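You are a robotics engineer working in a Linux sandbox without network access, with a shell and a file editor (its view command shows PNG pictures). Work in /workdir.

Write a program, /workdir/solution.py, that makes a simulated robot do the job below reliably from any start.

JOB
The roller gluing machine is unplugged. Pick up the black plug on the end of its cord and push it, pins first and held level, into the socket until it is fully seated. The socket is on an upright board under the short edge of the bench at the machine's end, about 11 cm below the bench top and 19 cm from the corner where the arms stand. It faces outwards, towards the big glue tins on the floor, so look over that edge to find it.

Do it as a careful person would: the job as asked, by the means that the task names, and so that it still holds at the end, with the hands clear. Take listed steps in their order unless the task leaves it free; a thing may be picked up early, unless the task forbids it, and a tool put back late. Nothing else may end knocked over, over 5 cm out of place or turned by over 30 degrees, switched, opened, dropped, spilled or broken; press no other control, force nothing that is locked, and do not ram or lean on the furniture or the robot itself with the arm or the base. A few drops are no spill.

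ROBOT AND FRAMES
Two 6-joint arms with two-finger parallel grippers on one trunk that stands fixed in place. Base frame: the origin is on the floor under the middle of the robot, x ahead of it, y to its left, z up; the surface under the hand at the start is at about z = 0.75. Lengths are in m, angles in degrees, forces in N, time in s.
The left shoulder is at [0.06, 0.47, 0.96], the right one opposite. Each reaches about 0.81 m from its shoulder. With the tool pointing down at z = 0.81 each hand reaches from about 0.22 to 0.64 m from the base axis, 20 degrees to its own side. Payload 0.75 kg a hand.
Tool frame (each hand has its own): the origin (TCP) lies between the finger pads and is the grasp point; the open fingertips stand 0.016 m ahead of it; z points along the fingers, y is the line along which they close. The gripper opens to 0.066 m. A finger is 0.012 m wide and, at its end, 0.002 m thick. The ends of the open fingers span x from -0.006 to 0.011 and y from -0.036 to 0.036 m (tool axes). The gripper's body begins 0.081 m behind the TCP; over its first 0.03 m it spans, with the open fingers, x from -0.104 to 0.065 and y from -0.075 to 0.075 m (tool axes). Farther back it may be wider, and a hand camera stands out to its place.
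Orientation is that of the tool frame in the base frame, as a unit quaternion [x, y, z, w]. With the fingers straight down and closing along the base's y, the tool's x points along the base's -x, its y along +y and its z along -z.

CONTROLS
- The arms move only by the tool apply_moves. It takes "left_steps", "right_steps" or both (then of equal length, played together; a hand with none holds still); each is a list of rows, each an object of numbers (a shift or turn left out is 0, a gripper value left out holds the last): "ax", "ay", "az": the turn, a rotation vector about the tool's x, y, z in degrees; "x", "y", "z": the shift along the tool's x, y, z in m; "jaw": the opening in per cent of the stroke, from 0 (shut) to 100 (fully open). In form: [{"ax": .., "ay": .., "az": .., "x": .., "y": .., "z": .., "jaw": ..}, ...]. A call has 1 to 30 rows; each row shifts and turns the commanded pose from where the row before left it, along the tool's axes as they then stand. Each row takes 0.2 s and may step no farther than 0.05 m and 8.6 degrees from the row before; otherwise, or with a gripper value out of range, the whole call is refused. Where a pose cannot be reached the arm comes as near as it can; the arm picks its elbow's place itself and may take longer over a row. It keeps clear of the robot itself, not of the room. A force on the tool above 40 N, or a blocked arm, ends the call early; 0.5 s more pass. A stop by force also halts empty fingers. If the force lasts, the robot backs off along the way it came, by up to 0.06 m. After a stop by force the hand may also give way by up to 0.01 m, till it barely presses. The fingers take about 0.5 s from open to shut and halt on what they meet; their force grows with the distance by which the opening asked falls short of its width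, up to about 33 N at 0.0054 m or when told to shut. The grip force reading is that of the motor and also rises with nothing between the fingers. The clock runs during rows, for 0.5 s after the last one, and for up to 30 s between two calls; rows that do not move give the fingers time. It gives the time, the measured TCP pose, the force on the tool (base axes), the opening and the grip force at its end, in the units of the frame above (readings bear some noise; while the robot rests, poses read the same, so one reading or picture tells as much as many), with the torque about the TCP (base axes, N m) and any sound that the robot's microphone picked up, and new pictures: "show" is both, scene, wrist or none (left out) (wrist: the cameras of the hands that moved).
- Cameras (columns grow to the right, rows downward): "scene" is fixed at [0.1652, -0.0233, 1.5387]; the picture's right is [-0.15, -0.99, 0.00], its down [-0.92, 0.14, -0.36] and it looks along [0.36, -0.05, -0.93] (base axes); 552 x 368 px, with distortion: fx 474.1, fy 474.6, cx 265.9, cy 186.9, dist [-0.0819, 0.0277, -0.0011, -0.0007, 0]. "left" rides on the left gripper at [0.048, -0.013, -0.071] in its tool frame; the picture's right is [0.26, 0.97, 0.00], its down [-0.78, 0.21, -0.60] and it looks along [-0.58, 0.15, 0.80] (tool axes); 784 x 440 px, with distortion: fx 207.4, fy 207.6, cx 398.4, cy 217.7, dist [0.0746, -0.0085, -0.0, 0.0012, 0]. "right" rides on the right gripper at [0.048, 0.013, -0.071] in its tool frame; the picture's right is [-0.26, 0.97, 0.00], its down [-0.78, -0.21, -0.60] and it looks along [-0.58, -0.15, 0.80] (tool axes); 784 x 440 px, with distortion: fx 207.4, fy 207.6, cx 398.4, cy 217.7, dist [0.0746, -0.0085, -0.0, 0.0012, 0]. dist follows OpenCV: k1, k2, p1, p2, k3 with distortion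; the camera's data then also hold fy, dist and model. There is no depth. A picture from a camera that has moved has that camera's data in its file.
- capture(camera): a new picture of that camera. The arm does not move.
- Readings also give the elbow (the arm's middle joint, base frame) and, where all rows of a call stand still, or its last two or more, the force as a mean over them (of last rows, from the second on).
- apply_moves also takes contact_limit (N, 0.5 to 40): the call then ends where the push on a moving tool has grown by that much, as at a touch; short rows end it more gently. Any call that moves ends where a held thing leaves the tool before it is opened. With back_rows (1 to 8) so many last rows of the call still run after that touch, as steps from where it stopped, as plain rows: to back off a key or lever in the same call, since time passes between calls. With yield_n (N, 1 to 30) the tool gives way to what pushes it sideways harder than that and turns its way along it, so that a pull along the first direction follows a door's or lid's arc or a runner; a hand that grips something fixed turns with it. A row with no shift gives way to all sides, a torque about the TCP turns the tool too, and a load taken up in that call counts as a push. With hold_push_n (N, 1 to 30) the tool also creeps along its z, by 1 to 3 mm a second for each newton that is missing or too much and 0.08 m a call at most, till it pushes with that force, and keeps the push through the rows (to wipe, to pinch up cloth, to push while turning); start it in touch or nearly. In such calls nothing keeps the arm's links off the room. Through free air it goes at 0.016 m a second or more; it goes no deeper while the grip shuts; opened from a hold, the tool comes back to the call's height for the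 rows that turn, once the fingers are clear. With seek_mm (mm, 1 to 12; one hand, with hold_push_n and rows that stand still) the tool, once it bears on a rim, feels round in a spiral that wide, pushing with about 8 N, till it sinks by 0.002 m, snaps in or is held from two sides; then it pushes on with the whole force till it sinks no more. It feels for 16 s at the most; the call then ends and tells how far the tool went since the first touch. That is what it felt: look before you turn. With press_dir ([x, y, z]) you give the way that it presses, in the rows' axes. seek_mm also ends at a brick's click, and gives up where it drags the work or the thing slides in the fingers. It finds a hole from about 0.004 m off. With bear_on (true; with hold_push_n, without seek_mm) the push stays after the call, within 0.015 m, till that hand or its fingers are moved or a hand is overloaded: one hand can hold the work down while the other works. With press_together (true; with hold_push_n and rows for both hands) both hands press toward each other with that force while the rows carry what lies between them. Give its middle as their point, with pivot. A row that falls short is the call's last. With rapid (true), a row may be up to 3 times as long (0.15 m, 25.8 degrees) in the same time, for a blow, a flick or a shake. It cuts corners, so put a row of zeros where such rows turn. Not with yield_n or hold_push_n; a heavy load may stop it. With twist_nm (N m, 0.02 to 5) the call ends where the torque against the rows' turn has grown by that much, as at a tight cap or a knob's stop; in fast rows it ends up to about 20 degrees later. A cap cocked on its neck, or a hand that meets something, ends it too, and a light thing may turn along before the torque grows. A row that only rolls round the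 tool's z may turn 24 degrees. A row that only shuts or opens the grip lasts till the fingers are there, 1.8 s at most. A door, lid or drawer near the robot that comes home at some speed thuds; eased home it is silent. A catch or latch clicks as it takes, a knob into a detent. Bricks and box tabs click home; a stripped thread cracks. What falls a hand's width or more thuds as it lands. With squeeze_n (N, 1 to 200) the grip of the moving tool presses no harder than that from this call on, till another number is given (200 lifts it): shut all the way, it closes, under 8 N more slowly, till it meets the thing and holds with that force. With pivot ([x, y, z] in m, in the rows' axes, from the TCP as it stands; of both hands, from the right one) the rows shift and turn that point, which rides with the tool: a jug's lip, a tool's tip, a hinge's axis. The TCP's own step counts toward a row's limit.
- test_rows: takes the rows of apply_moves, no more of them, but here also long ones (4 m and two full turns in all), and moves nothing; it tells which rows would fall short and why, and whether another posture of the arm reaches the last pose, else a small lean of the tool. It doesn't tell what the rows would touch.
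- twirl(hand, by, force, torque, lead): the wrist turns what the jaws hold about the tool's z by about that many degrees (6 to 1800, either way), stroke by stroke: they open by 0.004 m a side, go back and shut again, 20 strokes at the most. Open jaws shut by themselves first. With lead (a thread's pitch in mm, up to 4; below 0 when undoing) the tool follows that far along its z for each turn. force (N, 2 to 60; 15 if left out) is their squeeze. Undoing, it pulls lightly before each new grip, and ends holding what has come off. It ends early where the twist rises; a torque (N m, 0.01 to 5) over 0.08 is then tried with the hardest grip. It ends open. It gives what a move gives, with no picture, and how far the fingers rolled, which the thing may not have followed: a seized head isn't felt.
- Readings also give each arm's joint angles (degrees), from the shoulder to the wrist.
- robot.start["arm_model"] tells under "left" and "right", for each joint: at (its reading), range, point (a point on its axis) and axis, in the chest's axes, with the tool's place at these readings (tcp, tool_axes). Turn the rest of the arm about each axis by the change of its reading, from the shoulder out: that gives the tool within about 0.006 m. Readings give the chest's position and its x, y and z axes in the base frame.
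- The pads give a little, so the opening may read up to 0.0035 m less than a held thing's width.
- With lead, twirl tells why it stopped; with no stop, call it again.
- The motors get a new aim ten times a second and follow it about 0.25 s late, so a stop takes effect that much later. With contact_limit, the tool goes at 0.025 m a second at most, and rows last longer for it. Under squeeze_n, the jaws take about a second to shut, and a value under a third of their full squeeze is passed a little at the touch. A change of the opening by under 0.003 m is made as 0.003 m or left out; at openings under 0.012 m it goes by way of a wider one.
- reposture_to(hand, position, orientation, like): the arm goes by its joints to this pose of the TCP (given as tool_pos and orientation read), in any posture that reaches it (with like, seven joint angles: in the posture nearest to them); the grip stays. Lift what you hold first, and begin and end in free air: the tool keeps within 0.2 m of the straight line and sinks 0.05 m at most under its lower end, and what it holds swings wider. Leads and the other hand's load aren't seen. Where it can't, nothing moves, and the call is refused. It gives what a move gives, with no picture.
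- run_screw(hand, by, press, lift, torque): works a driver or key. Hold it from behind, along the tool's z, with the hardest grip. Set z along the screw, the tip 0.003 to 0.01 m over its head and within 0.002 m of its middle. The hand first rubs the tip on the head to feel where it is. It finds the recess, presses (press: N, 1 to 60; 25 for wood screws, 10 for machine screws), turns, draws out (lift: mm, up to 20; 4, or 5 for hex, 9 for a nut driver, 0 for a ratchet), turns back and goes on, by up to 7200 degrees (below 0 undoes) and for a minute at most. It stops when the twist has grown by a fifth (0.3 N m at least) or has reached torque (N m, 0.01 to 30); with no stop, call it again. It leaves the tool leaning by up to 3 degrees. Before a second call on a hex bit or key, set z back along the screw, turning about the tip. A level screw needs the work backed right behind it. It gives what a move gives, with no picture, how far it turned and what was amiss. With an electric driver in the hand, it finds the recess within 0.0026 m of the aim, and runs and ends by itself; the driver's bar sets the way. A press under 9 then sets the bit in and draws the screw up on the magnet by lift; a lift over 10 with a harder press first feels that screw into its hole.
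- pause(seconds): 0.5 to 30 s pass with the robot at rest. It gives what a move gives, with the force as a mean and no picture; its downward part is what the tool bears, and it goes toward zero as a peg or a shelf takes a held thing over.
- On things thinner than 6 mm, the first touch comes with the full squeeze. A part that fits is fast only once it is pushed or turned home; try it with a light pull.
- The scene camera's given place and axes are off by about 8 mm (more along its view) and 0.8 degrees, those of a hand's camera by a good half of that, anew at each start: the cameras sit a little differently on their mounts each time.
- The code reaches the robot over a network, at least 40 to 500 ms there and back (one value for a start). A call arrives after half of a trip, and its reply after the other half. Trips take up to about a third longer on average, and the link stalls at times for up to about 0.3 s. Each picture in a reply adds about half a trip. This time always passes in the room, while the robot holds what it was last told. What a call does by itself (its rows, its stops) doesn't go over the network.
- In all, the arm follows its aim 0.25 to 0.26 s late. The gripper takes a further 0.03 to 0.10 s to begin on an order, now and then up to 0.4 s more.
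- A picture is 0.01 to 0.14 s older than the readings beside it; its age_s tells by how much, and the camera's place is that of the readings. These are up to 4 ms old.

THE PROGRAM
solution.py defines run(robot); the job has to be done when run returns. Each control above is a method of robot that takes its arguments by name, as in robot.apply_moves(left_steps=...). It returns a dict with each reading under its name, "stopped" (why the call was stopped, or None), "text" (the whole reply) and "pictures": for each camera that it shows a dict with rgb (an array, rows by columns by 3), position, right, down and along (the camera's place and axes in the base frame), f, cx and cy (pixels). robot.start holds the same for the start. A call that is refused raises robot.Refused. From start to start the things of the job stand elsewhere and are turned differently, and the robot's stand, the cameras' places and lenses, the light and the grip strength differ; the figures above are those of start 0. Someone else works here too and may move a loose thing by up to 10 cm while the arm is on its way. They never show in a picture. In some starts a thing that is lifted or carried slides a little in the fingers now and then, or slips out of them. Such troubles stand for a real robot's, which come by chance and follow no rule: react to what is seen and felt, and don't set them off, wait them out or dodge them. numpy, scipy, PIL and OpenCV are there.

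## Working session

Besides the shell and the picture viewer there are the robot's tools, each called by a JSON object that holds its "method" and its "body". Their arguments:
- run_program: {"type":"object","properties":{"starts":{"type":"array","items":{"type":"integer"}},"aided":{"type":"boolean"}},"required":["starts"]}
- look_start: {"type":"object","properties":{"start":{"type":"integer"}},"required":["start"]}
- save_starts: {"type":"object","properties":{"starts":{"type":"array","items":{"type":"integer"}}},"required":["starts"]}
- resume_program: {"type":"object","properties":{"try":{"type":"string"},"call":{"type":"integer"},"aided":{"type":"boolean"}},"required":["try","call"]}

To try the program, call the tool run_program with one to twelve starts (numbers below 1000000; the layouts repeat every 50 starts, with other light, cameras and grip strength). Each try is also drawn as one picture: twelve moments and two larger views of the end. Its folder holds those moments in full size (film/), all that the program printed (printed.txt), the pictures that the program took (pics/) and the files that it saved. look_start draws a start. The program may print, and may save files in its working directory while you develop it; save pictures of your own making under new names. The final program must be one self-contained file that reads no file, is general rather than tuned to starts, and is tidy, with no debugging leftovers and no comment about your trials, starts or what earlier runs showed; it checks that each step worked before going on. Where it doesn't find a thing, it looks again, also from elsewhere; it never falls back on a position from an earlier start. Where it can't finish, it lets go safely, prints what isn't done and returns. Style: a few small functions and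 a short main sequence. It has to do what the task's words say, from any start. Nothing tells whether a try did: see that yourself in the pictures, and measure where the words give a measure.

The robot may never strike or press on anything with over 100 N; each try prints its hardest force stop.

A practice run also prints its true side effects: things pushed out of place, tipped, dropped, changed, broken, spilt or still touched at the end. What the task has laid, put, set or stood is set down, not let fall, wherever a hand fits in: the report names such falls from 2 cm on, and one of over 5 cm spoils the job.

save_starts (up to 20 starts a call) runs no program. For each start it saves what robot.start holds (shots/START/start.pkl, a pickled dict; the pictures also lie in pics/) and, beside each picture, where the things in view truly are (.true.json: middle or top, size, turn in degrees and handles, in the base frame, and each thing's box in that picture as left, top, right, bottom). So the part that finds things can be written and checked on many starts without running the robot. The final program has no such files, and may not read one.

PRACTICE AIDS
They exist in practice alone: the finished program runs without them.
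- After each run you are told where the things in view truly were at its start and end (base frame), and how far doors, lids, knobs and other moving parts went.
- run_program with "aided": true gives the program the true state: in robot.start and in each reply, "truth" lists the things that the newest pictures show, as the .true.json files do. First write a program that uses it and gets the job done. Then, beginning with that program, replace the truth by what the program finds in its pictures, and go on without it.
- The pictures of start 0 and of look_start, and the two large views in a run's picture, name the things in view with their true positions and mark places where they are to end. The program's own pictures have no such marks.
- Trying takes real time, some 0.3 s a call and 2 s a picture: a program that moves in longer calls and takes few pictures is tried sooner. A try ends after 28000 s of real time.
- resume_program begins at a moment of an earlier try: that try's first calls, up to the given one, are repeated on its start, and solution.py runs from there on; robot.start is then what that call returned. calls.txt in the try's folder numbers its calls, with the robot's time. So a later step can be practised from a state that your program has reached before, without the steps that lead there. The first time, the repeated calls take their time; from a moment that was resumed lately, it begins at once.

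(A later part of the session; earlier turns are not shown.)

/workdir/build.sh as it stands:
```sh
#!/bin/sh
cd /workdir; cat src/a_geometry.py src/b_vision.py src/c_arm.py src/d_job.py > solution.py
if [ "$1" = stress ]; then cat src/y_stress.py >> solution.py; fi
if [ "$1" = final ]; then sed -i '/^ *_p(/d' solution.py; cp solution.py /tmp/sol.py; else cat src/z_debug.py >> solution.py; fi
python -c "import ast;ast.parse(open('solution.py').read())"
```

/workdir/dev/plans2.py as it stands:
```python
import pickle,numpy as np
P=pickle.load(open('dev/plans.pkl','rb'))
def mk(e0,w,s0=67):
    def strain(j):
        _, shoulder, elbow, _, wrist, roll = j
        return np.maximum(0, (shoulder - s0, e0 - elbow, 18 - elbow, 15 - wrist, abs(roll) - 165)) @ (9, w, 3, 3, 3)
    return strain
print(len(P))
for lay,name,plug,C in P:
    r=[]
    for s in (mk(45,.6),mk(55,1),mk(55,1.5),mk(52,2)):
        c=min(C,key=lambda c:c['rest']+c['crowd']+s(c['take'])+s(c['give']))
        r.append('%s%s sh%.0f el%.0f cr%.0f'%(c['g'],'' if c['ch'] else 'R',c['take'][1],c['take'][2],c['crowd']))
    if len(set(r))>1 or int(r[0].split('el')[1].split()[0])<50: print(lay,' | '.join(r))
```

```bash
cd /workdir && cat >> dev/plans2.py <<'E'
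s=mk(45,.6)
for lay,name,plug,C in P:
    if lay in (4,18,37):
        print(lay,plug[:3,3])
        for c in sorted(C,key=lambda c:c['rest']+c['crowd']+s(c['take'])+s(c['give']))[:9]:
            print('   ',c['g'],c['ch'],np.round(c['take']),np.round(c['give']),'rest %.0f crowd %.0f strain %.0f %.0f'%(c['rest'],c['crowd'],s(c['take']),s(c['give'])))
E
python dev/plans2.py | tail -30
```

```text
4 [ 0.51173429 -0.06313789  0.77875173]
    (20, 12, 1) True [  33.   63.   42.   29.   72. -114.] [ 45.  39.  80.  19.  46. -72.] rest 32 crowd 0 strain 2 0
    (10, 12, 1) True [  36.   59.   48.   19.   65. -108.] [ 49.  41.  73.   5.  53. -60.] rest 55 crowd 0 strain 0 0
    (0, 12, -1) True [39. 57. 51.  8. 61. 79.] [ 51.  44.  67.  -5.  62. 128.] rest 57 crowd 23 strain 0 0
    (30, 12, 1) True [  30.   69.   33.   38.   80. -117.] [ 42.  38.  85.  36.  42. -89.] rest 32 crowd 25 strain 29 0
    (20, 25, 1) True [  32.   54.   64.   40.   52. -131.] [ 47.  35.  88.  15.  33. -72.] rest 46 crowd 45 strain 0 0
    (10, 25, 1) True [  35.   50.   69.   29.   43. -121.] [ 51.  37.  82.  -2.  41. -55.] rest 59 crowd 44 strain 0 0
    (30, 25, 1) True [  29.   59.   57.   48.   62. -137.] [ 43.  35.  92.  39.  31. -97.] rest 46 crowd 60 strain 0 0
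    (10, 12, -1) True [36. 59. 48. 19. 65. 71.] [ 48.  41.  75.   5.  53. 120.] rest 43 crowd 73 strain 0 0
    (20, 12, -1) True [32. 64. 41. 29. 72. 65.] [ 45.  38.  81.  19.  45. 107.] rest 32 crowd 96 strain 2 0
18 [0.44356264 0.02641091 0.78574184]
    (20, -12, 1) True [ 60.  66.  34. -25.  73. 109.] [ 41.  55.  48.  22.  76. -68.] rest 41 crowd 55 strain 7 0
    (20, -25, 1) True [ 61.  55.  60. -36.  50. 125.] [ 40.  67.  27.  25.  93. -63.] rest 65 crowd 72 strain 0 11
    (-30, -12, -1) False [  44.   65.   38.   31.   71. -108.] [  39.   60.   51.   44.   79. -126.] rest 142 crowd 2 strain 4 0
    (30, -25, 1) True [ 64.  60.  53. -45.  60. 132.] [ 37.  60.  43.  34.  82. -70.] rest 46 crowd 103 strain 0 1
    (0, -25, -1) False [ 54.  51.  66.  -6.  38. -82.] [  48.   41.   82.   27.   37. -118.] rest 150 crowd 0 strain 0 0
    (10, -12, 1) False [ 57.  62.  40. -15.  67. 103.] [52. 46. 67.  4. 55. 82.] rest 134 crowd 14 strain 3 0
    (10, -25, 1) False [ 57.  52.  64. -23.  42. 114.] [51. 40. 83.  8. 33. 80.] rest 148 crowd 11 strain 0 0
    (10, -12, 1) False [ 57.  62.  40. -15.  67. 103.] [ 54.  47.  67.  -4.  55. 118.] rest 164 crowd 0 strain 3 0
    (0, -25, 1) False [54. 50. 66. -6. 38. 97.] [47. 41. 82. 27. 38. 61.] rest 150 crowd 20 strain 0 0
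37 [ 0.57772372 -0.00972285  0.77981116]
    (30, 0, 1) True [43. 67. 34. -6. 51. 23.] [ 37.  52.  56.  31.  63. -81.] rest 1 crowd 1 strain 7 0
    (45, 0, 1) True [ 45.  58.  59. -28.  23.  44.] [ 32.  52.  64.  51.  60. -98.] rest 4 crowd 40 strain 0 0
    (30, -12, 1) True [40. 63. 43. 10. 43. 15.] [ 36.  59.  43.  32.  76. -75.] rest 32 crowd 11 strain 1 1
    (45, 12, 1) True [ 48.  61.  53. -40.  34.  48.] [  33.   48.   72.   55.   52. -108.] rest 35 crowd 42 strain 0 0
    (45, -12, 1) True [42. 56. 64. -3. 15. 27.] [ 32.  57.  55.  49.  69. -88.] rest 35 crowd 51 strain 1 0
    (30, 0, -1) True [  43.   65.   39.   -6.   49. -156.] [36. 52. 58. 32. 63. 98.] rest 91 crowd 0 strain 4 0
    (45, 25, 1) True [ 51.  65.  45. -48.  45.  46.] [  34.   45.   79.   62.   43. -121.] rest 49 crowd 54 strain 0 0
    (30, -12, -1) True [  40.   62.   46.   10.   41. -165.] [ 35.  59.  45.  32.  75. 104.] rest 122 crowd 0 strain 1 0
    (45, -25, 1) True [ 39.  56.  67.  53.  12. -20.] [ 31.  63.  42.  48.  80. -78.] rest 49 crowd 92 strain 8 2
```

```bash
cd /workdir && ./build.sh final && cmp solution.py solution_final_099.py.bak && echo same
```

```text
same
```

{"method": "run_program", "body": {"starts": [2010,2011,2012,2013,2014,2015,2016,2017,2018,2019]}}

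```text
start 2010: the program ran to its end; ended at 128 s after 79 calls; force stops 0; side effects: none; picture: runs/101_start2010/film.png
truly, at the start (base frame, m): roller gluing machine plug middle [0.326, -0.178, 0.769], turned 14.0 degrees; socket middle [0.43, -0.052, 0.64], turned -180.0 degrees; wooden mallet middle [0.695, -0.366, 0.804], turned 151.0 degrees; tangle of rubber bands middle [0.615, -0.17, 0.769], turned 105.0 degrees; tangle of rubber bands middle [0.638, -0.253, 0.769], turned 105.0 degrees; white work tray middle [0.565, -0.435, 0.765], turned 90.0 degrees; tangle of rubber bands middle [0.659, -0.334, 0.769], turned 105.0 degrees; rubber band tin middle [0.666, -0.244, 0.769], turned 105.0 degrees; tangle of rubber bands middle [0.673, -0.155, 0.769], turned 105.0 degrees; tangle of rubber bands middle [0.695, -0.237, 0.769], turned 105.0 degrees
truly, at the end (base frame, m): roller gluing machine plug middle [0.43, -0.038, 0.64], turned -1.0 degrees; socket middle [0.43, -0.052, 0.64], turned -180.0 degrees; roller gluing machine cord middle [0.646, -0.023, 0.59]; tangle of rubber bands middle [0.615, -0.17, 0.769], turned 105.0 degrees; white work tray middle [0.565, -0.435, 0.765], turned 90.0 degrees; tangle of rubber bands middle [0.673, -0.155, 0.769], turned 105.0 degrees; wooden mallet middle [0.695, -0.366, 0.804], turned 151.0 degrees; batch card middle [0.552, -0.62, 0.759], turned 99.0 degrees; glued block of batch cards middle [0.548, -0.625, 0.755], turned 92.0 degrees; tangle of rubber bands middle [0.638, -0.253, 0.769], turned 105.0 degrees; rubber band tin middle [0.666, -0.244, 0.769], turned 105.0 degrees; tangle of rubber bands middle [0.659, -0.334, 0.769], turned 105.0 degrees; glue pot lid middle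 [0.72, -0.458, 0.834], turned 90.0 degrees; yellow pull ring middle [0.672, -0.509, 0.752], turned 98.0 degrees; tangle of rubber bands middle [0.695, -0.237, 0.769], turned 105.0 degrees; yellow glue pot middle [0.72, -0.458, 0.793], turned 90.0 degrees
The plug is seated in the socket.

start 2011: the program ran to its end; ended at 186 s after 93 calls; force stops 1, the hardest at 40 N; side effects: none; picture: runs/101_start2011/film.png
truly, at the start (base frame, m): roller gluing machine plug middle [0.457, -0.192, 0.77], turned 68.0 degrees; socket middle [0.43, -0.052, 0.64], turned -180.0 degrees; wooden mallet middle [0.694, -0.366, 0.804], turned 151.0 degrees; white work tray middle [0.565, -0.435, 0.765], turned 90.0 degrees; tangle of rubber bands middle [0.637, -0.254, 0.769], turned 105.0 degrees; tangle of rubber bands middle [0.659, -0.335, 0.769], turned 105.0 degrees; tangle of rubber bands middle [0.615, -0.17, 0.769], turned 105.0 degrees; rubber band tin middle [0.666, -0.245, 0.769], turned 105.0 degrees; tangle of rubber bands middle [0.695, -0.237, 0.769], turned 105.0 degrees; glue pot lid middle [0.72, -0.459, 0.834], turned 90.0 degrees; tangle of rubber bands middle [0.717, -0.319, 0.769], turned 105.0 degrees; tangle of rubber bands middle [0.673, -0.155, 0.769], turned 105.0 degrees; yellow glue pot middle [0.72, -0.459, 0.793], turned 90.0 degrees; yellow pull ring middle [0.671, -0.509, 0.752], turned 98.0 degrees; leather strip middle [0.753, -0.264, 0.751], turned 108.0 degrees; leather strip middle [0.768, -0.252, 0.751], turned 110.0 degrees
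truly, at the end (base frame, m): roller gluing machine plug middle [0.43, -0.038, 0.64], turned 0.0 degrees; socket middle [0.43, -0.052, 0.64], turned -180.0 degrees; tangle of rubber bands middle [0.615, -0.17, 0.769], turned 105.0 degrees; roller gluing machine cord middle [0.659, -0.04, 0.584]; white work tray middle [0.565, -0.435, 0.765], turned 90.0 degrees; tangle of rubber bands middle [0.673, -0.155, 0.769], turned 105.0 degrees; wooden mallet middle [0.694, -0.366, 0.804], turned 151.0 degrees; batch card middle [0.552, -0.62, 0.759], turned 99.0 degrees; glued block of batch cards middle [0.548, -0.625, 0.755], turned 92.0 degrees; tangle of rubber bands middle [0.637, -0.254, 0.769], turned 105.0 degrees; rubber band tin middle [0.666, -0.245, 0.769], turned 105.0 degrees; tangle of rubber bands middle [0.659, -0.335, 0.769], turned 105.0 degrees; glue pot lid middle [0.72, -0.459, 0.834], turned 90.0 degrees; tangle of rubber bands middle [0.695, -0.237, 0.769], turned 105.0 degrees; yellow pull ring middle [0.671, -0.509, 0.752], turned 98.0 degrees; rubber stamp middle [0.545, -0.75, 0.79], turned 90.0 degrees
The plug is seated in the socket.

start 2012: the program ran to its end; ended at 132 s after 75 calls; force stops 0; side effects: none; picture: runs/101_start2012/film.png
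truly, at the start (base frame, m): roller gluing machine plug middle [0.452, -0.167, 0.771], turned 116.0 degrees; socket middle [0.43, -0.002, 0.64], turned -180.0 degrees; wooden mallet middle [0.694, -0.316, 0.804], turned 151.0 degrees; white work tray middle [0.565, -0.385, 0.765], turned 90.0 degrees; tangle of rubber bands middle [0.659, -0.285, 0.769], turned 105.0 degrees; glue pot lid middle [0.72, -0.409, 0.834], turned 90.0 degrees; tangle of rubber bands middle [0.637, -0.204, 0.769], turned 105.0 degrees; yellow glue pot middle [0.72, -0.409, 0.793], turned 90.0 degrees; yellow pull ring middle [0.671, -0.459, 0.752], turned 98.0 degrees; batch card middle [0.552, -0.57, 0.759], turned 99.0 degrees; glued block of batch cards middle [0.548, -0.575, 0.755], turned 92.0 degrees; tangle of rubber bands middle [0.717, -0.269, 0.769], turned 105.0 degrees; rubber band tin middle [0.666, -0.195, 0.769], turned 105.0 degrees; tangle of rubber bands middle [0.695, -0.187, 0.769], turned 105.0 degrees; tangle of rubber bands middle [0.615, -0.12, 0.769], turned 105.0 degrees; tally sheet middle [0.687, -0.557, 0.764], its own corners [[0.772, -0.627, 0.763], [0.781, -0.5, 0.764], [0.602, -0.487, 0.764], [0.593, -0.615, 0.763]], 100% lying open
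truly, at the end (base frame, m): roller gluing machine plug middle [0.43, 0.012, 0.64], turned 0.0 degrees; socket middle [0.43, -0.002, 0.64], turned -180.0 degrees; roller gluing machine cord middle [0.656, 0.01, 0.581]; tangle of rubber bands middle [0.615, -0.12, 0.769], turned 105.0 degrees; white work tray middle [0.565, -0.385, 0.765], turned 90.0 degrees; batch card middle [0.552, -0.57, 0.759], turned 99.0 degrees; glued block of batch cards middle [0.548, -0.575, 0.755], turned 92.0 degrees; tangle of rubber bands middle [0.673, -0.105, 0.769], turned 105.0 degrees; wooden mallet middle [0.694, -0.316, 0.804], turned 151.0 degrees; rubber stamp middle [0.545, -0.7, 0.79], turned 90.0 degrees; tangle of rubber bands middle [0.637, -0.204, 0.769], turned 105.0 degrees; rubber band tin middle [0.666, -0.195, 0.769], turned 105.0 degrees; yellow pull ring middle [0.671, -0.459, 0.752], turned 98.0 degrees; glue pot lid middle [0.72, -0.409, 0.834], turned 90.0 degrees; tangle of rubber bands middle [0.695, -0.187, 0.769], turned 105.0 degrees; tangle of rubber bands middle [0.659, -0.285, 0.769], turned 105.0 degrees
The plug is seated in the socket.

start 2013: the program ran to its end; ended at 140 s after 86 calls; force stops 0; side effects: none; picture: runs/101_start2013/film.png
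truly, at the start (base frame, m): roller gluing machine plug middle [0.396, -0.082, 0.771], turned -163.0 degrees; socket middle [0.48, 0.048, 0.64], turned -180.0 degrees; wooden mallet middle [0.744, -0.266, 0.804], turned 151.0 degrees; roller gluing machine cord middle [0.586, 0.053, 0.65]; tangle of rubber bands middle [0.665, -0.07, 0.769], turned 105.0 degrees; tangle of rubber bands middle [0.687, -0.154, 0.769], turned 105.0 degrees; white work tray middle [0.615, -0.335, 0.765], turned 90.0 degrees; rubber band tin middle [0.716, -0.145, 0.769], turned 105.0 degrees; tangle of rubber bands middle [0.723, -0.055, 0.769], turned 105.0 degrees; tangle of rubber bands middle [0.709, -0.235, 0.769], turned 105.0 degrees
truly, at the end (base frame, m): roller gluing machine plug middle [0.48, 0.062, 0.64], turned 1.0 degrees; socket middle [0.48, 0.048, 0.64], turned -180.0 degrees; roller gluing machine cord middle [0.673, 0.045, 0.594]; tangle of rubber bands middle [0.665, -0.07, 0.769], turned 105.0 degrees; tangle of rubber bands middle [0.723, -0.055, 0.769], turned 105.0 degrees; batch card middle [0.602, -0.52, 0.759], turned 99.0 degrees; glued block of batch cards middle [0.598, -0.525, 0.755], turned 92.0 degrees; white work tray middle [0.615, -0.335, 0.765], turned 90.0 degrees; rubber stamp middle [0.595, -0.65, 0.79], turned 90.0 degrees; tangle of rubber bands middle [0.687, -0.154, 0.769], turned 105.0 degrees; rubber band tin middle [0.716, -0.145, 0.769], turned 105.0 degrees; tangle of rubber bands middle [0.745, -0.137, 0.769], turned 105.0 degrees; wooden mallet middle [0.744, -0.266, 0.804], turned 151.0 degrees
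The plug is seated in the socket.

start 2014: the program ran to its end; ended at 126 s after 82 calls; force stops 0; side effects: none; picture: runs/101_start2014/film.png
truly, at the start (base frame, m): roller gluing machine plug middle [0.483, -0.047, 0.771], turned 91.0 degrees; socket middle [0.48, -0.002, 0.64], turned -180.0 degrees; wooden mallet middle [0.744, -0.316, 0.804], turned 151.0 degrees; tangle of rubber bands middle [0.665, -0.12, 0.769], turned 105.0 degrees; tangle of rubber bands middle [0.687, -0.204, 0.769], turned 105.0 degrees
truly, at the end (base frame, m): roller gluing machine plug middle [0.48, 0.012, 0.64], turned -1.0 degrees; socket middle [0.48, -0.002, 0.64], turned -180.0 degrees; tangle of rubber bands middle [0.665, -0.12, 0.769], turned 105.0 degrees; roller gluing machine cord middle [0.705, -0.018, 0.575]; tangle of rubber bands middle [0.723, -0.105, 0.769], turned 105.0 degrees; white work tray middle [0.615, -0.385, 0.765], turned 90.0 degrees; batch card middle [0.602, -0.57, 0.759], turned 99.0 degrees; glued block of batch cards middle [0.598, -0.575, 0.755], turned 92.0 degrees; wooden mallet middle [0.744, -0.316, 0.804], turned 151.0 degrees; rubber band tin middle [0.716, -0.195, 0.769], turned 105.0 degrees; rubber stamp middle [0.595, -0.7, 0.79], turned 90.0 degrees
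The plug is seated in the socket.

start 2015: the program ran to its end; ended at 147 s after 90 calls; force stops 0; side effects: none; picture: runs/101_start2015/film.png
truly, at the start (base frame, m): roller gluing machine plug middle [0.377, -0.032, 0.769], turned 8.0 degrees; socket middle [0.48, -0.002, 0.64], turned -180.0 degrees
truly, at the end (base frame, m): roller gluing machine plug middle [0.48, 0.012, 0.64], turned 1.0 degrees; socket middle [0.48, -0.002, 0.64], turned -180.0 degrees; tangle of rubber bands middle [0.665, -0.12, 0.769], turned 105.0 degrees; roller gluing machine cord middle [0.692, -0.021, 0.568]; tangle of rubber bands middle [0.723, -0.105, 0.769], turned 105.0 degrees; white work tray middle [0.615, -0.385, 0.765], turned 90.0 degrees; batch card middle [0.602, -0.57, 0.759], turned 99.0 degrees; glued block of batch cards middle [0.598, -0.575, 0.755], turned 92.0 degrees; wooden mallet middle [0.744, -0.316, 0.804], turned 151.0 degrees; tangle of rubber bands middle [0.687, -0.204, 0.769], turned 105.0 degrees; rubber stamp middle [0.595, -0.7, 0.79], turned 90.0 degrees; rubber band tin middle [0.716, -0.195, 0.769], turned 105.0 degrees
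The plug is seated in the socket.

start 2016: the program ran to its end; ended at 135 s after 79 calls; force stops 0; side effects: none; picture: runs/101_start2016/film.png
truly, at the start (base frame, m): roller gluing machine plug middle [0.519, -0.174, 0.771], turned 170.0 degrees; socket middle [0.53, -0.002, 0.64], turned -180.0 degrees; wooden mallet middle [0.794, -0.316, 0.804], turned 151.0 degrees; white work tray middle [0.665, -0.385, 0.765], turned 90.0 degrees; tangle of rubber bands middle [0.737, -0.204, 0.769], turned 105.0 degrees; tangle of rubber bands middle [0.715, -0.12, 0.769], turned 105.0 degrees; tangle of rubber bands middle [0.759, -0.285, 0.769], turned 105.0 degrees; rubber band tin middle [0.766, -0.195, 0.769], turned 105.0 degrees; tangle of rubber bands middle [0.795, -0.187, 0.769], turned 105.0 degrees; tangle of rubber bands middle [0.773, -0.105, 0.769], turned 105.0 degrees; tangle of rubber bands middle [0.817, -0.269, 0.769], turned 105.0 degrees; glue pot lid middle [0.82, -0.409, 0.834], turned 90.0 degrees; batch card middle [0.652, -0.57, 0.759], turned 99.0 degrees; yellow pull ring middle [0.771, -0.459, 0.752], turned 98.0 degrees; yellow glue pot middle [0.82, -0.409, 0.793], turned 90.0 degrees
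truly, at the end (base frame, m): roller gluing machine plug middle [0.53, 0.012, 0.64], turned 1.0 degrees; socket middle [0.53, -0.002, 0.64], turned -180.0 degrees; tangle of rubber bands middle [0.715, -0.12, 0.769], turned 105.0 degrees; roller gluing machine cord middle [0.749, 0.0, 0.574]; tangle of rubber bands middle [0.737, -0.204, 0.769], turned 105.0 degrees; white work tray middle [0.665, -0.385, 0.765], turned 90.0 degrees; batch card middle [0.652, -0.57, 0.759], turned 99.0 degrees; glued block of batch cards middle [0.648, -0.575, 0.755], turned 92.0 degrees; rubber band tin middle [0.766, -0.195, 0.769], turned 105.0 degrees; wooden mallet middle [0.794, -0.316, 0.804], turned 151.0 degrees
The plug is seated in the socket.

start 2017: the program ran to its end; ended at 115 s after 78 calls; force stops 0; side effects: none; picture: runs/101_start2017/film.png
truly, at the start (base frame, m): roller gluing machine plug middle [0.393, -0.076, 0.771], turned -167.0 degrees; socket middle [0.43, -0.002, 0.64], turned -180.0 degrees; wooden mallet middle [0.694, -0.316, 0.804], turned 151.0 degrees; tangle of rubber bands middle [0.615, -0.12, 0.769], turned 105.0 degrees; tangle of rubber bands middle [0.637, -0.204, 0.769], turned 105.0 degrees; white work tray middle [0.565, -0.385, 0.765], turned 90.0 degrees
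truly, at the end (base frame, m): roller gluing machine plug middle [0.43, 0.012, 0.64], turned 0.0 degrees; socket middle [0.43, -0.002, 0.64], turned -180.0 degrees; roller gluing machine cord middle [0.635, -0.007, 0.571]; white work tray middle [0.565, -0.385, 0.765], turned 90.0 degrees; batch card middle [0.552, -0.57, 0.759], turned 99.0 degrees; glued block of batch cards middle [0.548, -0.575, 0.755], turned 92.0 degrees; wooden mallet middle [0.694, -0.316, 0.804], turned 151.0 degrees; rubber stamp middle [0.545, -0.7, 0.79], turned 90.0 degrees; rubber band tin middle [0.666, -0.195, 0.769], turned 105.0 degrees; yellow pull ring middle [0.671, -0.459, 0.752], turned 98.0 degrees; glue pot lid middle [0.72, -0.409, 0.834], turned 90.0 degrees; tangle of rubber bands middle [0.659, -0.285, 0.769], turned 105.0 degrees; tally sheet middle [0.687, -0.557, 0.764], its own corners [[0.772, -0.627, 0.763], [0.781, -0.5, 0.764], [0.602, -0.487, 0.764], [0.593, -0.615, 0.763]], 100% lying open; yellow glue pot middle [0.72, -0.409, 0.793], turned 90.0 degrees
The plug is seated in the socket.

start 2018: the program ran to its end; ended at 122 s after 79 calls; force stops 0; side effects: none; picture: runs/101_start2018/film.png
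truly, at the start (base frame, m): roller gluing machine plug middle [0.445, 0.02, 0.771], turned 49.0 degrees; socket middle [0.48, 0.048, 0.64], turned -180.0 degrees; wooden mallet middle [0.744, -0.266, 0.804], turned 151.0 degrees; tangle of rubber bands middle [0.665, -0.07, 0.769], turned 105.0 degrees; tangle of rubber bands middle [0.687, -0.154, 0.769], turned 105.0 degrees; white work tray middle [0.615, -0.335, 0.765], turned 90.0 degrees
truly, at the end (base frame, m): roller gluing machine plug middle [0.48, 0.062, 0.64], turned -1.0 degrees; socket middle [0.48, 0.048, 0.64], turned -180.0 degrees; tangle of rubber bands middle [0.665, -0.07, 0.769], turned 105.0 degrees; roller gluing machine cord middle [0.704, 0.029, 0.574]; tangle of rubber bands middle [0.723, -0.055, 0.769], turned 105.0 degrees; batch card middle [0.602, -0.52, 0.759], turned 99.0 degrees; glued block of batch cards middle [0.598, -0.525, 0.755], turned 92.0 degrees; white work tray middle [0.615, -0.335, 0.765], turned 90.0 degrees; rubber stamp middle [0.595, -0.65, 0.79], turned 90.0 degrees; tangle of rubber bands middle [0.687, -0.154, 0.769], turned 105.0 degrees; rubber band tin middle [0.716, -0.145, 0.769], turned 105.0 degrees; tangle of rubber bands middle [0.745, -0.137, 0.769], turned 105.0 degrees; wooden mallet middle [0.744, -0.266, 0.804], turned 151.0 degrees
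The plug is seated in the socket.

start 2019: the program ran to its end; ended at 116 s after 75 calls; force stops 0; side effects: none; picture: runs/101_start2019/film.png
truly, at the start (base frame, m): roller gluing machine plug middle [0.42, -0.109, 0.771], turned -99.0 degrees; socket middle [0.48, -0.002, 0.64], turned -180.0 degrees; roller gluing machine cord middle [0.569, -0.004, 0.665]; wooden mallet middle [0.744, -0.316, 0.804], turned 151.0 degrees; tangle of rubber bands middle [0.665, -0.12, 0.769], turned 105.0 degrees
truly, at the end (base frame, m): roller gluing machine plug middle [0.48, 0.012, 0.64], turned -1.0 degrees; socket middle [0.48, -0.002, 0.64], turned -180.0 degrees; roller gluing machine cord middle [0.604, 0.018, 0.7]; tangle of rubber bands middle [0.665, -0.12, 0.769], turned 105.0 degrees; tangle of rubber bands middle [0.723, -0.105, 0.769], turned 105.0 degrees; white work tray middle [0.615, -0.385, 0.765], turned 90.0 degrees; batch card middle [0.602, -0.57, 0.759], turned 99.0 degrees; glued block of batch cards middle [0.598, -0.575, 0.755], turned 92.0 degrees; tangle of rubber bands middle [0.687, -0.204, 0.769], turned 105.0 degrees; wooden mallet middle [0.744, -0.316, 0.804], turned 151.0 degrees; rubber band tin middle [0.716, -0.195, 0.769], turned 105.0 degrees; rubber stamp middle [0.595, -0.7, 0.79], turned 90.0 degrees; tangle of rubber bands middle [0.745, -0.187, 0.769], turned 105.0 degrees
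The plug is seated in the socket.
```

{"method": "run_program", "body": {"starts": [2020,2021,2022,2023,2024,2025,2026,2027,2028,2029]}}

```text
start 2020: the program ran to its end; ended at 132 s after 82 calls; force stops 0; side effects: none; picture: runs/102_start2020/film.png
truly, at the start (base frame, m): roller gluing machine plug middle [0.31, -0.077, 0.769], turned -84.0 degrees; socket middle [0.43, -0.002, 0.64], turned -180.0 degrees; wooden mallet middle [0.694, -0.316, 0.804], turned 151.0 degrees; white work tray middle [0.565, -0.385, 0.765], turned 90.0 degrees; tangle of rubber bands middle [0.637, -0.204, 0.769], turned 105.0 degrees; roller gluing machine cord middle [0.501, -0.002, 0.67]; tangle of rubber bands middle [0.615, -0.12, 0.769], turned 105.0 degrees; tangle of rubber bands middle [0.659, -0.285, 0.769], turned 105.0 degrees; rubber band tin middle [0.666, -0.195, 0.769], turned 105.0 degrees; tangle of rubber bands middle [0.695, -0.187, 0.769], turned 105.0 degrees; glue pot lid middle [0.72, -0.409, 0.834], turned 90.0 degrees; tangle of rubber bands middle [0.673, -0.105, 0.769], turned 105.0 degrees; tangle of rubber bands middle [0.717, -0.269, 0.769], turned 105.0 degrees; yellow glue pot middle [0.72, -0.409, 0.793], turned 90.0 degrees; yellow pull ring middle [0.671, -0.459, 0.752], turned 98.0 degrees; batch card middle [0.552, -0.57, 0.759], turned 99.0 degrees
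truly, at the end (base frame, m): roller gluing machine plug middle [0.43, 0.012, 0.64], turned 1.0 degrees; socket middle [0.43, -0.002, 0.64], turned -180.0 degrees; roller gluing machine cord middle [0.556, 0.024, 0.677]; tangle of rubber bands middle [0.615, -0.12, 0.769], turned 105.0 degrees; white work tray middle [0.565, -0.385, 0.765], turned 90.0 degrees; batch card middle [0.552, -0.57, 0.759], turned 99.0 degrees; glued block of batch cards middle [0.548, -0.575, 0.755], turned 92.0 degrees; tangle of rubber bands middle [0.673, -0.105, 0.769], turned 105.0 degrees; wooden mallet middle [0.694, -0.316, 0.804], turned 151.0 degrees; tangle of rubber bands middle [0.637, -0.204, 0.769], turned 105.0 degrees; rubber band tin middle [0.666, -0.195, 0.769], turned 105.0 degrees; yellow pull ring middle [0.671, -0.459, 0.752], turned 98.0 degrees; glue pot lid middle [0.72, -0.409, 0.834], turned 90.0 degrees; tangle of rubber bands middle [0.695, -0.187, 0.769], turned 105.0 degrees; tangle of rubber bands middle [0.659, -0.285, 0.769], turned 105.0 degrees; tally sheet middle [0.687, -0.557, 0.764], its own corners [[0.772, -0.627, 0.763], [0.781, -0.5, 0.764], [0.602, -0.487, 0.764], [0.593, -0.615, 0.763]], 100% lying open
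The plug is seated in the socket.

start 2021: the program ran to its end; ended at 157 s after 90 calls; force stops 0; side effects: none; picture: runs/102_start2021/film.png
truly, at the start (base frame, m): roller gluing machine plug middle [0.469, -0.149, 0.771], turned 87.0 degrees; socket middle [0.48, -0.052, 0.64], turned -180.0 degrees; wooden mallet middle [0.745, -0.366, 0.804], turned 151.0 degrees; tangle of rubber bands middle [0.665, -0.17, 0.769], turned 105.0 degrees; tangle of rubber bands middle [0.688, -0.253, 0.769], turned 105.0 degrees; white work tray middle [0.615, -0.435, 0.765], turned 90.0 degrees
truly, at the end (base frame, m): roller gluing machine plug middle [0.48, -0.038, 0.64], turned -1.0 degrees; socket middle [0.48, -0.052, 0.64], turned -180.0 degrees; tangle of rubber bands middle [0.665, -0.17, 0.769], turned 105.0 degrees; roller gluing machine cord middle [0.705, -0.061, 0.574]; tangle of rubber bands middle [0.723, -0.155, 0.769], turned 105.0 degrees; white work tray middle [0.615, -0.435, 0.765], turned 90.0 degrees; wooden mallet middle [0.745, -0.366, 0.804], turned 151.0 degrees; batch card middle [0.602, -0.62, 0.759], turned 99.0 degrees; glued block of batch cards middle [0.598, -0.625, 0.755], turned 92.0 degrees; tangle of rubber bands middle [0.688, -0.253, 0.769], turned 105.0 degrees; rubber band tin middle [0.716, -0.244, 0.769], turned 105.0 degrees; tangle of rubber bands middle [0.745, -0.237, 0.769], turned 105.0 degrees
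The plug is seated in the socket.

start 2022: the program ran to its end; ended at 151 s after 77 calls; force stops 1, the hardest at 40 N; side effects: none; picture: runs/102_start2022/film.png
truly, at the start (base frame, m): roller gluing machine plug middle [0.427, -0.121, 0.769], turned 57.0 degrees; socket middle [0.48, -0.002, 0.64], turned -180.0 degrees; wooden mallet middle [0.745, -0.316, 0.804], turned 151.0 degrees; tangle of rubber bands middle [0.665, -0.12, 0.769], turned 105.0 degrees; white work tray middle [0.615, -0.385, 0.765], turned 90.0 degrees; roller gluing machine cord middle [0.646, -0.003, 0.664]
truly, at the end (base frame, m): roller gluing machine plug middle [0.48, 0.012, 0.64], turned 0.0 degrees; socket middle [0.48, -0.002, 0.64], turned -180.0 degrees; tangle of rubber bands middle [0.665, -0.12, 0.769], turned 105.0 degrees; roller gluing machine cord middle [0.702, -0.005, 0.571]; tangle of rubber bands middle [0.723, -0.105, 0.769], turned 105.0 degrees; white work tray middle [0.615, -0.385, 0.765], turned 90.0 degrees; batch card middle [0.602, -0.57, 0.759], turned 99.0 degrees; glued block of batch cards middle [0.598, -0.575, 0.755], turned 92.0 degrees; wooden mallet middle [0.745, -0.316, 0.804], turned 151.0 degrees; rubber stamp middle [0.595, -0.7, 0.79], turned 90.0 degrees; rubber band tin middle [0.716, -0.194, 0.769], turned 105.0 degrees
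The plug is seated in the socket.

start 2023: the program ran to its end; ended at 132 s after 82 calls; force stops 0; side effects: none; picture: runs/102_start2023/film.png
truly, at the start (base frame, m): roller gluing machine plug middle [0.505, -0.136, 0.769], turned 46.0 degrees; socket middle [0.48, -0.002, 0.64], turned -180.0 degrees; wooden mallet middle [0.744, -0.316, 0.804], turned 151.0 degrees; white work tray middle [0.615, -0.385, 0.765], turned 90.0 degrees; tangle of rubber bands middle [0.665, -0.12, 0.769], turned 105.0 degrees; tangle of rubber bands middle [0.687, -0.204, 0.769], turned 105.0 degrees; tangle of rubber bands middle [0.709, -0.285, 0.769], turned 105.0 degrees; rubber band tin middle [0.716, -0.195, 0.769], turned 105.0 degrees; tangle of rubber bands middle [0.723, -0.105, 0.769], turned 105.0 degrees
truly, at the end (base frame, m): roller gluing machine plug middle [0.48, 0.012, 0.64], turned 1.0 degrees; socket middle [0.48, -0.002, 0.64], turned -180.0 degrees; tangle of rubber bands middle [0.665, -0.12, 0.769], turned 105.0 degrees; roller gluing machine cord middle [0.712, 0.008, 0.578]; tangle of rubber bands middle [0.723, -0.105, 0.769], turned 105.0 degrees; white work tray middle [0.615, -0.385, 0.765], turned 90.0 degrees; batch card middle [0.602, -0.57, 0.759], turned 99.0 degrees; glued block of batch cards middle [0.598, -0.575, 0.755], turned 92.0 degrees; tangle of rubber bands middle [0.687, -0.204, 0.769], turned 105.0 degrees; wooden mallet middle [0.744, -0.316, 0.804], turned 151.0 degrees; rubber band tin middle [0.716, -0.195, 0.769], turned 105.0 degrees; rubber stamp middle [0.595, -0.7, 0.79], turned 90.0 degrees; tangle of rubber bands middle [0.745, -0.187, 0.769], turned 105.0 degrees
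The plug is seated in the socket.

start 2024: the program ran to its end; ended at 126 s after 74 calls; force stops 0; side effects: none; picture: runs/102_start2024/film.png
truly, at the start (base frame, m): roller gluing machine plug middle [0.39, -0.097, 0.771], turned 95.0 degrees; socket middle [0.48, -0.002, 0.64], turned -180.0 degrees; wooden mallet middle [0.744, -0.316, 0.804], turned 151.0 degrees; white work tray middle [0.615, -0.385, 0.765], turned 90.0 degrees; tangle of rubber bands middle [0.687, -0.204, 0.769], turned 105.0 degrees; tangle of rubber bands middle [0.709, -0.285, 0.769], turned 105.0 degrees; tangle of rubber bands middle [0.665, -0.12, 0.769], turned 105.0 degrees; rubber band tin middle [0.716, -0.195, 0.769], turned 105.0 degrees; glue pot lid middle [0.77, -0.409, 0.834], turned 90.0 degrees; tangle of rubber bands middle [0.745, -0.187, 0.769], turned 105.0 degrees; tangle of rubber bands middle [0.767, -0.269, 0.769], turned 105.0 degrees; tangle of rubber bands middle [0.723, -0.105, 0.769], turned 105.0 degrees; yellow glue pot middle [0.77, -0.409, 0.793], turned 90.0 degrees; yellow pull ring middle [0.721, -0.459, 0.752], turned 98.0 degrees
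truly, at the end (base frame, m): roller gluing machine plug middle [0.48, 0.012, 0.64], turned -1.0 degrees; socket middle [0.48, -0.002, 0.64], turned -180.0 degrees; tangle of rubber bands middle [0.665, -0.12, 0.769], turned 105.0 degrees; roller gluing machine cord middle [0.701, -0.018, 0.573]; tangle of rubber bands middle [0.723, -0.105, 0.769], turned 105.0 degrees; white work tray middle [0.615, -0.385, 0.765], turned 90.0 degrees; batch card middle [0.602, -0.57, 0.759], turned 99.0 degrees; glued block of batch cards middle [0.598, -0.575, 0.755], turned 92.0 degrees; tangle of rubber bands middle [0.687, -0.204, 0.769], turned 105.0 degrees; wooden mallet middle [0.744, -0.316, 0.804], turned 151.0 degrees; rubber band tin middle [0.716, -0.195, 0.769], turned 105.0 degrees; rubber stamp middle [0.595, -0.7, 0.79], turned 90.0 degrees; tangle of rubber bands middle [0.745, -0.187, 0.769], turned 105.0 degrees
The plug is seated in the socket.

start 2025: the program ran to its end; ended at 159 s after 84 calls; force stops 0; side effects: none; picture: runs/102_start2025/film.png
truly, at the start (base frame, m): roller gluing machine plug middle [0.415, -0.074, 0.771], turned 102.0 degrees; socket middle [0.43, -0.002, 0.64], turned -180.0 degrees; wooden mallet middle [0.695, -0.316, 0.804], turned 151.0 degrees; tangle of rubber bands middle [0.615, -0.12, 0.769], turned 105.0 degrees; white work tray middle [0.565, -0.385, 0.765], turned 90.0 degrees; tangle of rubber bands middle [0.637, -0.203, 0.769], turned 105.0 degrees; tangle of rubber bands middle [0.659, -0.284, 0.769], turned 105.0 degrees; rubber band tin middle [0.666, -0.194, 0.769], turned 105.0 degrees; tangle of rubber bands middle [0.673, -0.105, 0.769], turned 105.0 degrees; tangle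 of rubber bands middle [0.695, -0.187, 0.769], turned 105.0 degrees
truly, at the end (base frame, m): roller gluing machine plug middle [0.43, 0.012, 0.64], turned -1.0 degrees; socket middle [0.43, -0.002, 0.64], turned -180.0 degrees; tangle of rubber bands middle [0.615, -0.12, 0.769], turned 105.0 degrees; roller gluing machine cord middle [0.655, -0.014, 0.573]; white work tray middle [0.565, -0.385, 0.765], turned 90.0 degrees; batch card middle [0.552, -0.57, 0.759], turned 99.0 degrees; glued block of batch cards middle [0.548, -0.575, 0.755], turned 92.0 degrees; tangle of rubber bands middle [0.673, -0.105, 0.769], turned 105.0 degrees; wooden mallet middle [0.695, -0.316, 0.804], turned 151.0 degrees; rubber stamp middle [0.545, -0.7, 0.79], turned 90.0 degrees; tangle of rubber bands middle [0.637, -0.203, 0.769], turned 105.0 degrees; rubber band tin middle [0.666, -0.194, 0.769], turned 105.0 degrees; yellow pull ring middle [0.672, -0.459, 0.752], turned 98.0 degrees; glue pot lid middle [0.72, -0.408, 0.834], turned 90.0 degrees; tangle of rubber bands middle [0.695, -0.187, 0.769], turned 105.0 degrees; tangle of rubber bands middle [0.659, -0.284, 0.769], turned 105.0 degrees
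The plug is seated in the socket.

start 2026: the program ran to its end; ended at 125 s after 83 calls; force stops 0; side effects: none; picture: runs/102_start2026/film.png
truly, at the start (base frame, m): roller gluing machine plug middle [0.494, -0.135, 0.771], turned -157.0 degrees; socket middle [0.48, 0.048, 0.64], turned -180.0 degrees; wooden mallet middle [0.744, -0.266, 0.804], turned 151.0 degrees; roller gluing machine cord middle [0.632, 0.049, 0.656]; tangle of rubber bands middle [0.665, -0.07, 0.769], turned 105.0 degrees; white work tray middle [0.615, -0.335, 0.765], turned 90.0 degrees; tangle of rubber bands middle [0.723, -0.055, 0.769], turned 105.0 degrees; tangle of rubber bands middle [0.687, -0.154, 0.769], turned 105.0 degrees
truly, at the end (base frame, m): roller gluing machine plug middle [0.48, 0.062, 0.64], turned -1.0 degrees; socket middle [0.48, 0.048, 0.64], turned -180.0 degrees; roller gluing machine cord middle [0.698, 0.057, 0.59]; tangle of rubber bands middle [0.665, -0.07, 0.769], turned 105.0 degrees; batch card middle [0.602, -0.52, 0.759], turned 99.0 degrees; glued block of batch cards middle [0.598, -0.525, 0.755], turned 92.0 degrees; white work tray middle [0.615, -0.335, 0.765], turned 90.0 degrees; rubber stamp middle [0.595, -0.65, 0.79], turned 90.0 degrees; rubber band tin middle [0.716, -0.145, 0.769], turned 105.0 degrees; wooden mallet middle [0.744, -0.266, 0.804], turned 151.0 degrees
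The plug is seated in the socket.

start 2027: the program ran to its end; ended at 187 s after 112 calls; force stops 0; side effects: none; picture: runs/102_start2027/film.png
truly, at the start (base frame, m): roller gluing machine plug middle [0.378, -0.165, 0.77], turned 64.0 degrees; socket middle [0.48, -0.052, 0.64], turned -180.0 degrees; wooden mallet middle [0.745, -0.366, 0.804], turned 151.0 degrees; tangle of rubber bands middle [0.665, -0.17, 0.769], turned 105.0 degrees; tangle of rubber bands middle [0.688, -0.253, 0.769], turned 105.0 degrees; white work tray middle [0.615, -0.435, 0.765], turned 90.0 degrees; roller gluing machine cord middle [0.621, -0.05, 0.664]; rubber band tin middle [0.716, -0.244, 0.769], turned 105.0 degrees; tangle of rubber bands middle [0.723, -0.155, 0.769], turned 105.0 degrees
truly, at the end (base frame, m): roller gluing machine plug middle [0.48, -0.037, 0.64], turned -1.0 degrees; socket middle [0.48, -0.052, 0.64], turned -180.0 degrees; tangle of rubber bands middle [0.665, -0.17, 0.769], turned 105.0 degrees; roller gluing machine cord middle [0.695, -0.053, 0.562]; tangle of rubber bands middle [0.723, -0.155, 0.769], turned 105.0 degrees; white work tray middle [0.615, -0.435, 0.765], turned 90.0 degrees; wooden mallet middle [0.745, -0.366, 0.804], turned 151.0 degrees; batch card middle [0.602, -0.62, 0.759], turned 99.0 degrees; glued block of batch cards middle [0.598, -0.625, 0.755], turned 92.0 degrees; tangle of rubber bands middle [0.688, -0.253, 0.769], turned 105.0 degrees; rubber band tin middle [0.716, -0.244, 0.769], turned 105.0 degrees
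Once more: the plug was not lifted.
The plug is seated in the socket.

start 2028: the program ran to its end; ended at 140 s after 80 calls; force stops 0; side effects: none; picture: runs/102_start2028/film.png
truly, at the start (base frame, m): roller gluing machine plug middle [0.326, -0.056, 0.769], turned 26.0 degrees; socket middle [0.43, 0.048, 0.64], turned -180.0 degrees; wooden mallet middle [0.695, -0.266, 0.804], turned 151.0 degrees; white work tray middle [0.565, -0.335, 0.765], turned 90.0 degrees; tangle of rubber bands middle [0.637, -0.153, 0.769], turned 105.0 degrees; tangle of rubber bands middle [0.615, -0.07, 0.769], turned 105.0 degrees; tangle of rubber bands middle [0.659, -0.234, 0.769], turned 105.0 degrees; rubber band tin middle [0.666, -0.144, 0.769], turned 105.0 degrees; roller gluing machine cord middle [0.567, 0.039, 0.678]; tangle of rubber bands middle [0.695, -0.137, 0.769], turned 105.0 degrees; tangle of rubber bands middle [0.673, -0.055, 0.769], turned 105.0 degrees; tangle of rubber bands middle [0.717, -0.219, 0.769], turned 105.0 degrees; glue pot lid middle [0.72, -0.358, 0.834], turned 90.0 degrees; yellow glue pot middle [0.72, -0.358, 0.793], turned 90.0 degrees; yellow pull ring middle [0.672, -0.409, 0.752], turned 98.0 degrees; batch card middle [0.552, -0.52, 0.759], turned 99.0 degrees
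truly, at the end (base frame, m): roller gluing machine plug middle [0.43, 0.062, 0.64], turned 0.0 degrees; socket middle [0.43, 0.048, 0.64], turned -180.0 degrees; tangle of rubber bands middle [0.615, -0.07, 0.769], turned 105.0 degrees; batch card middle [0.552, -0.52, 0.759], turned 99.0 degrees; glued block of batch cards middle [0.548, -0.525, 0.755], turned 92.0 degrees; roller gluing machine cord middle [0.648, 0.041, 0.564]; white work tray middle [0.565, -0.335, 0.765], turned 90.0 degrees; tangle of rubber bands middle [0.673, -0.055, 0.769], turned 105.0 degrees; rubber stamp middle [0.545, -0.65, 0.79], turned 90.0 degrees; wooden mallet middle [0.695, -0.266, 0.804], turned 151.0 degrees; tangle of rubber bands middle [0.637, -0.153, 0.769], turned 105.0 degrees; rubber band tin middle [0.666, -0.144, 0.769], turned 105.0 degrees; yellow pull ring middle [0.672, -0.409, 0.752], turned 98.0 degrees; glue pot lid middle [0.72, -0.358, 0.834], turned 90.0 degrees; tally sheet middle [0.687, -0.507, 0.764], its own corners [[0.773, -0.577, 0.763], [0.782, -0.449, 0.764], [0.602, -0.437, 0.764], [0.593, -0.565, 0.763]], 100% lying open; tangle of rubber bands middle [0.695, -0.137, 0.769], turned 105.0 degrees
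The plug is seated in the socket.

start 2029: the program ran to its end; ended at 186 s after 113 calls; force stops 2, the hardest at 40 N; side effects: none; picture: runs/102_start2029/film.png
truly, at the start (base frame, m): roller gluing machine plug middle [0.557, -0.243, 0.771], turned 115.0 degrees; socket middle [0.53, -0.052, 0.64], turned -180.0 degrees; wooden mallet middle [0.794, -0.366, 0.804], turned 151.0 degrees; white work tray middle [0.665, -0.435, 0.765], turned 90.0 degrees; tangle of rubber bands middle [0.759, -0.335, 0.769], turned 105.0 degrees; batch card middle [0.652, -0.62, 0.759], turned 99.0 degrees; glued block of batch cards middle [0.648, -0.625, 0.755], turned 92.0 degrees; tangle of rubber bands middle [0.737, -0.254, 0.769], turned 105.0 degrees; glue pot lid middle [0.82, -0.459, 0.834], turned 90.0 degrees
truly, at the end (base frame, m): roller gluing machine plug middle [0.53, -0.038, 0.64], turned 0.0 degrees; socket middle [0.53, -0.052, 0.64], turned -180.0 degrees; tangle of rubber bands middle [0.715, -0.17, 0.769], turned 105.0 degrees; roller gluing machine cord middle [0.752, -0.038, 0.578]; tangle of rubber bands middle [0.737, -0.254, 0.769], turned 105.0 degrees; white work tray middle [0.665, -0.435, 0.765], turned 90.0 degrees; rubber band tin middle [0.766, -0.245, 0.769], turned 105.0 degrees; wooden mallet middle [0.794, -0.366, 0.804], turned 151.0 degrees; batch card middle [0.652, -0.62, 0.759], turned 99.0 degrees; glued block of batch cards middle [0.648, -0.625, 0.755], turned 92.0 degrees
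The plug is seated in the socket.
```

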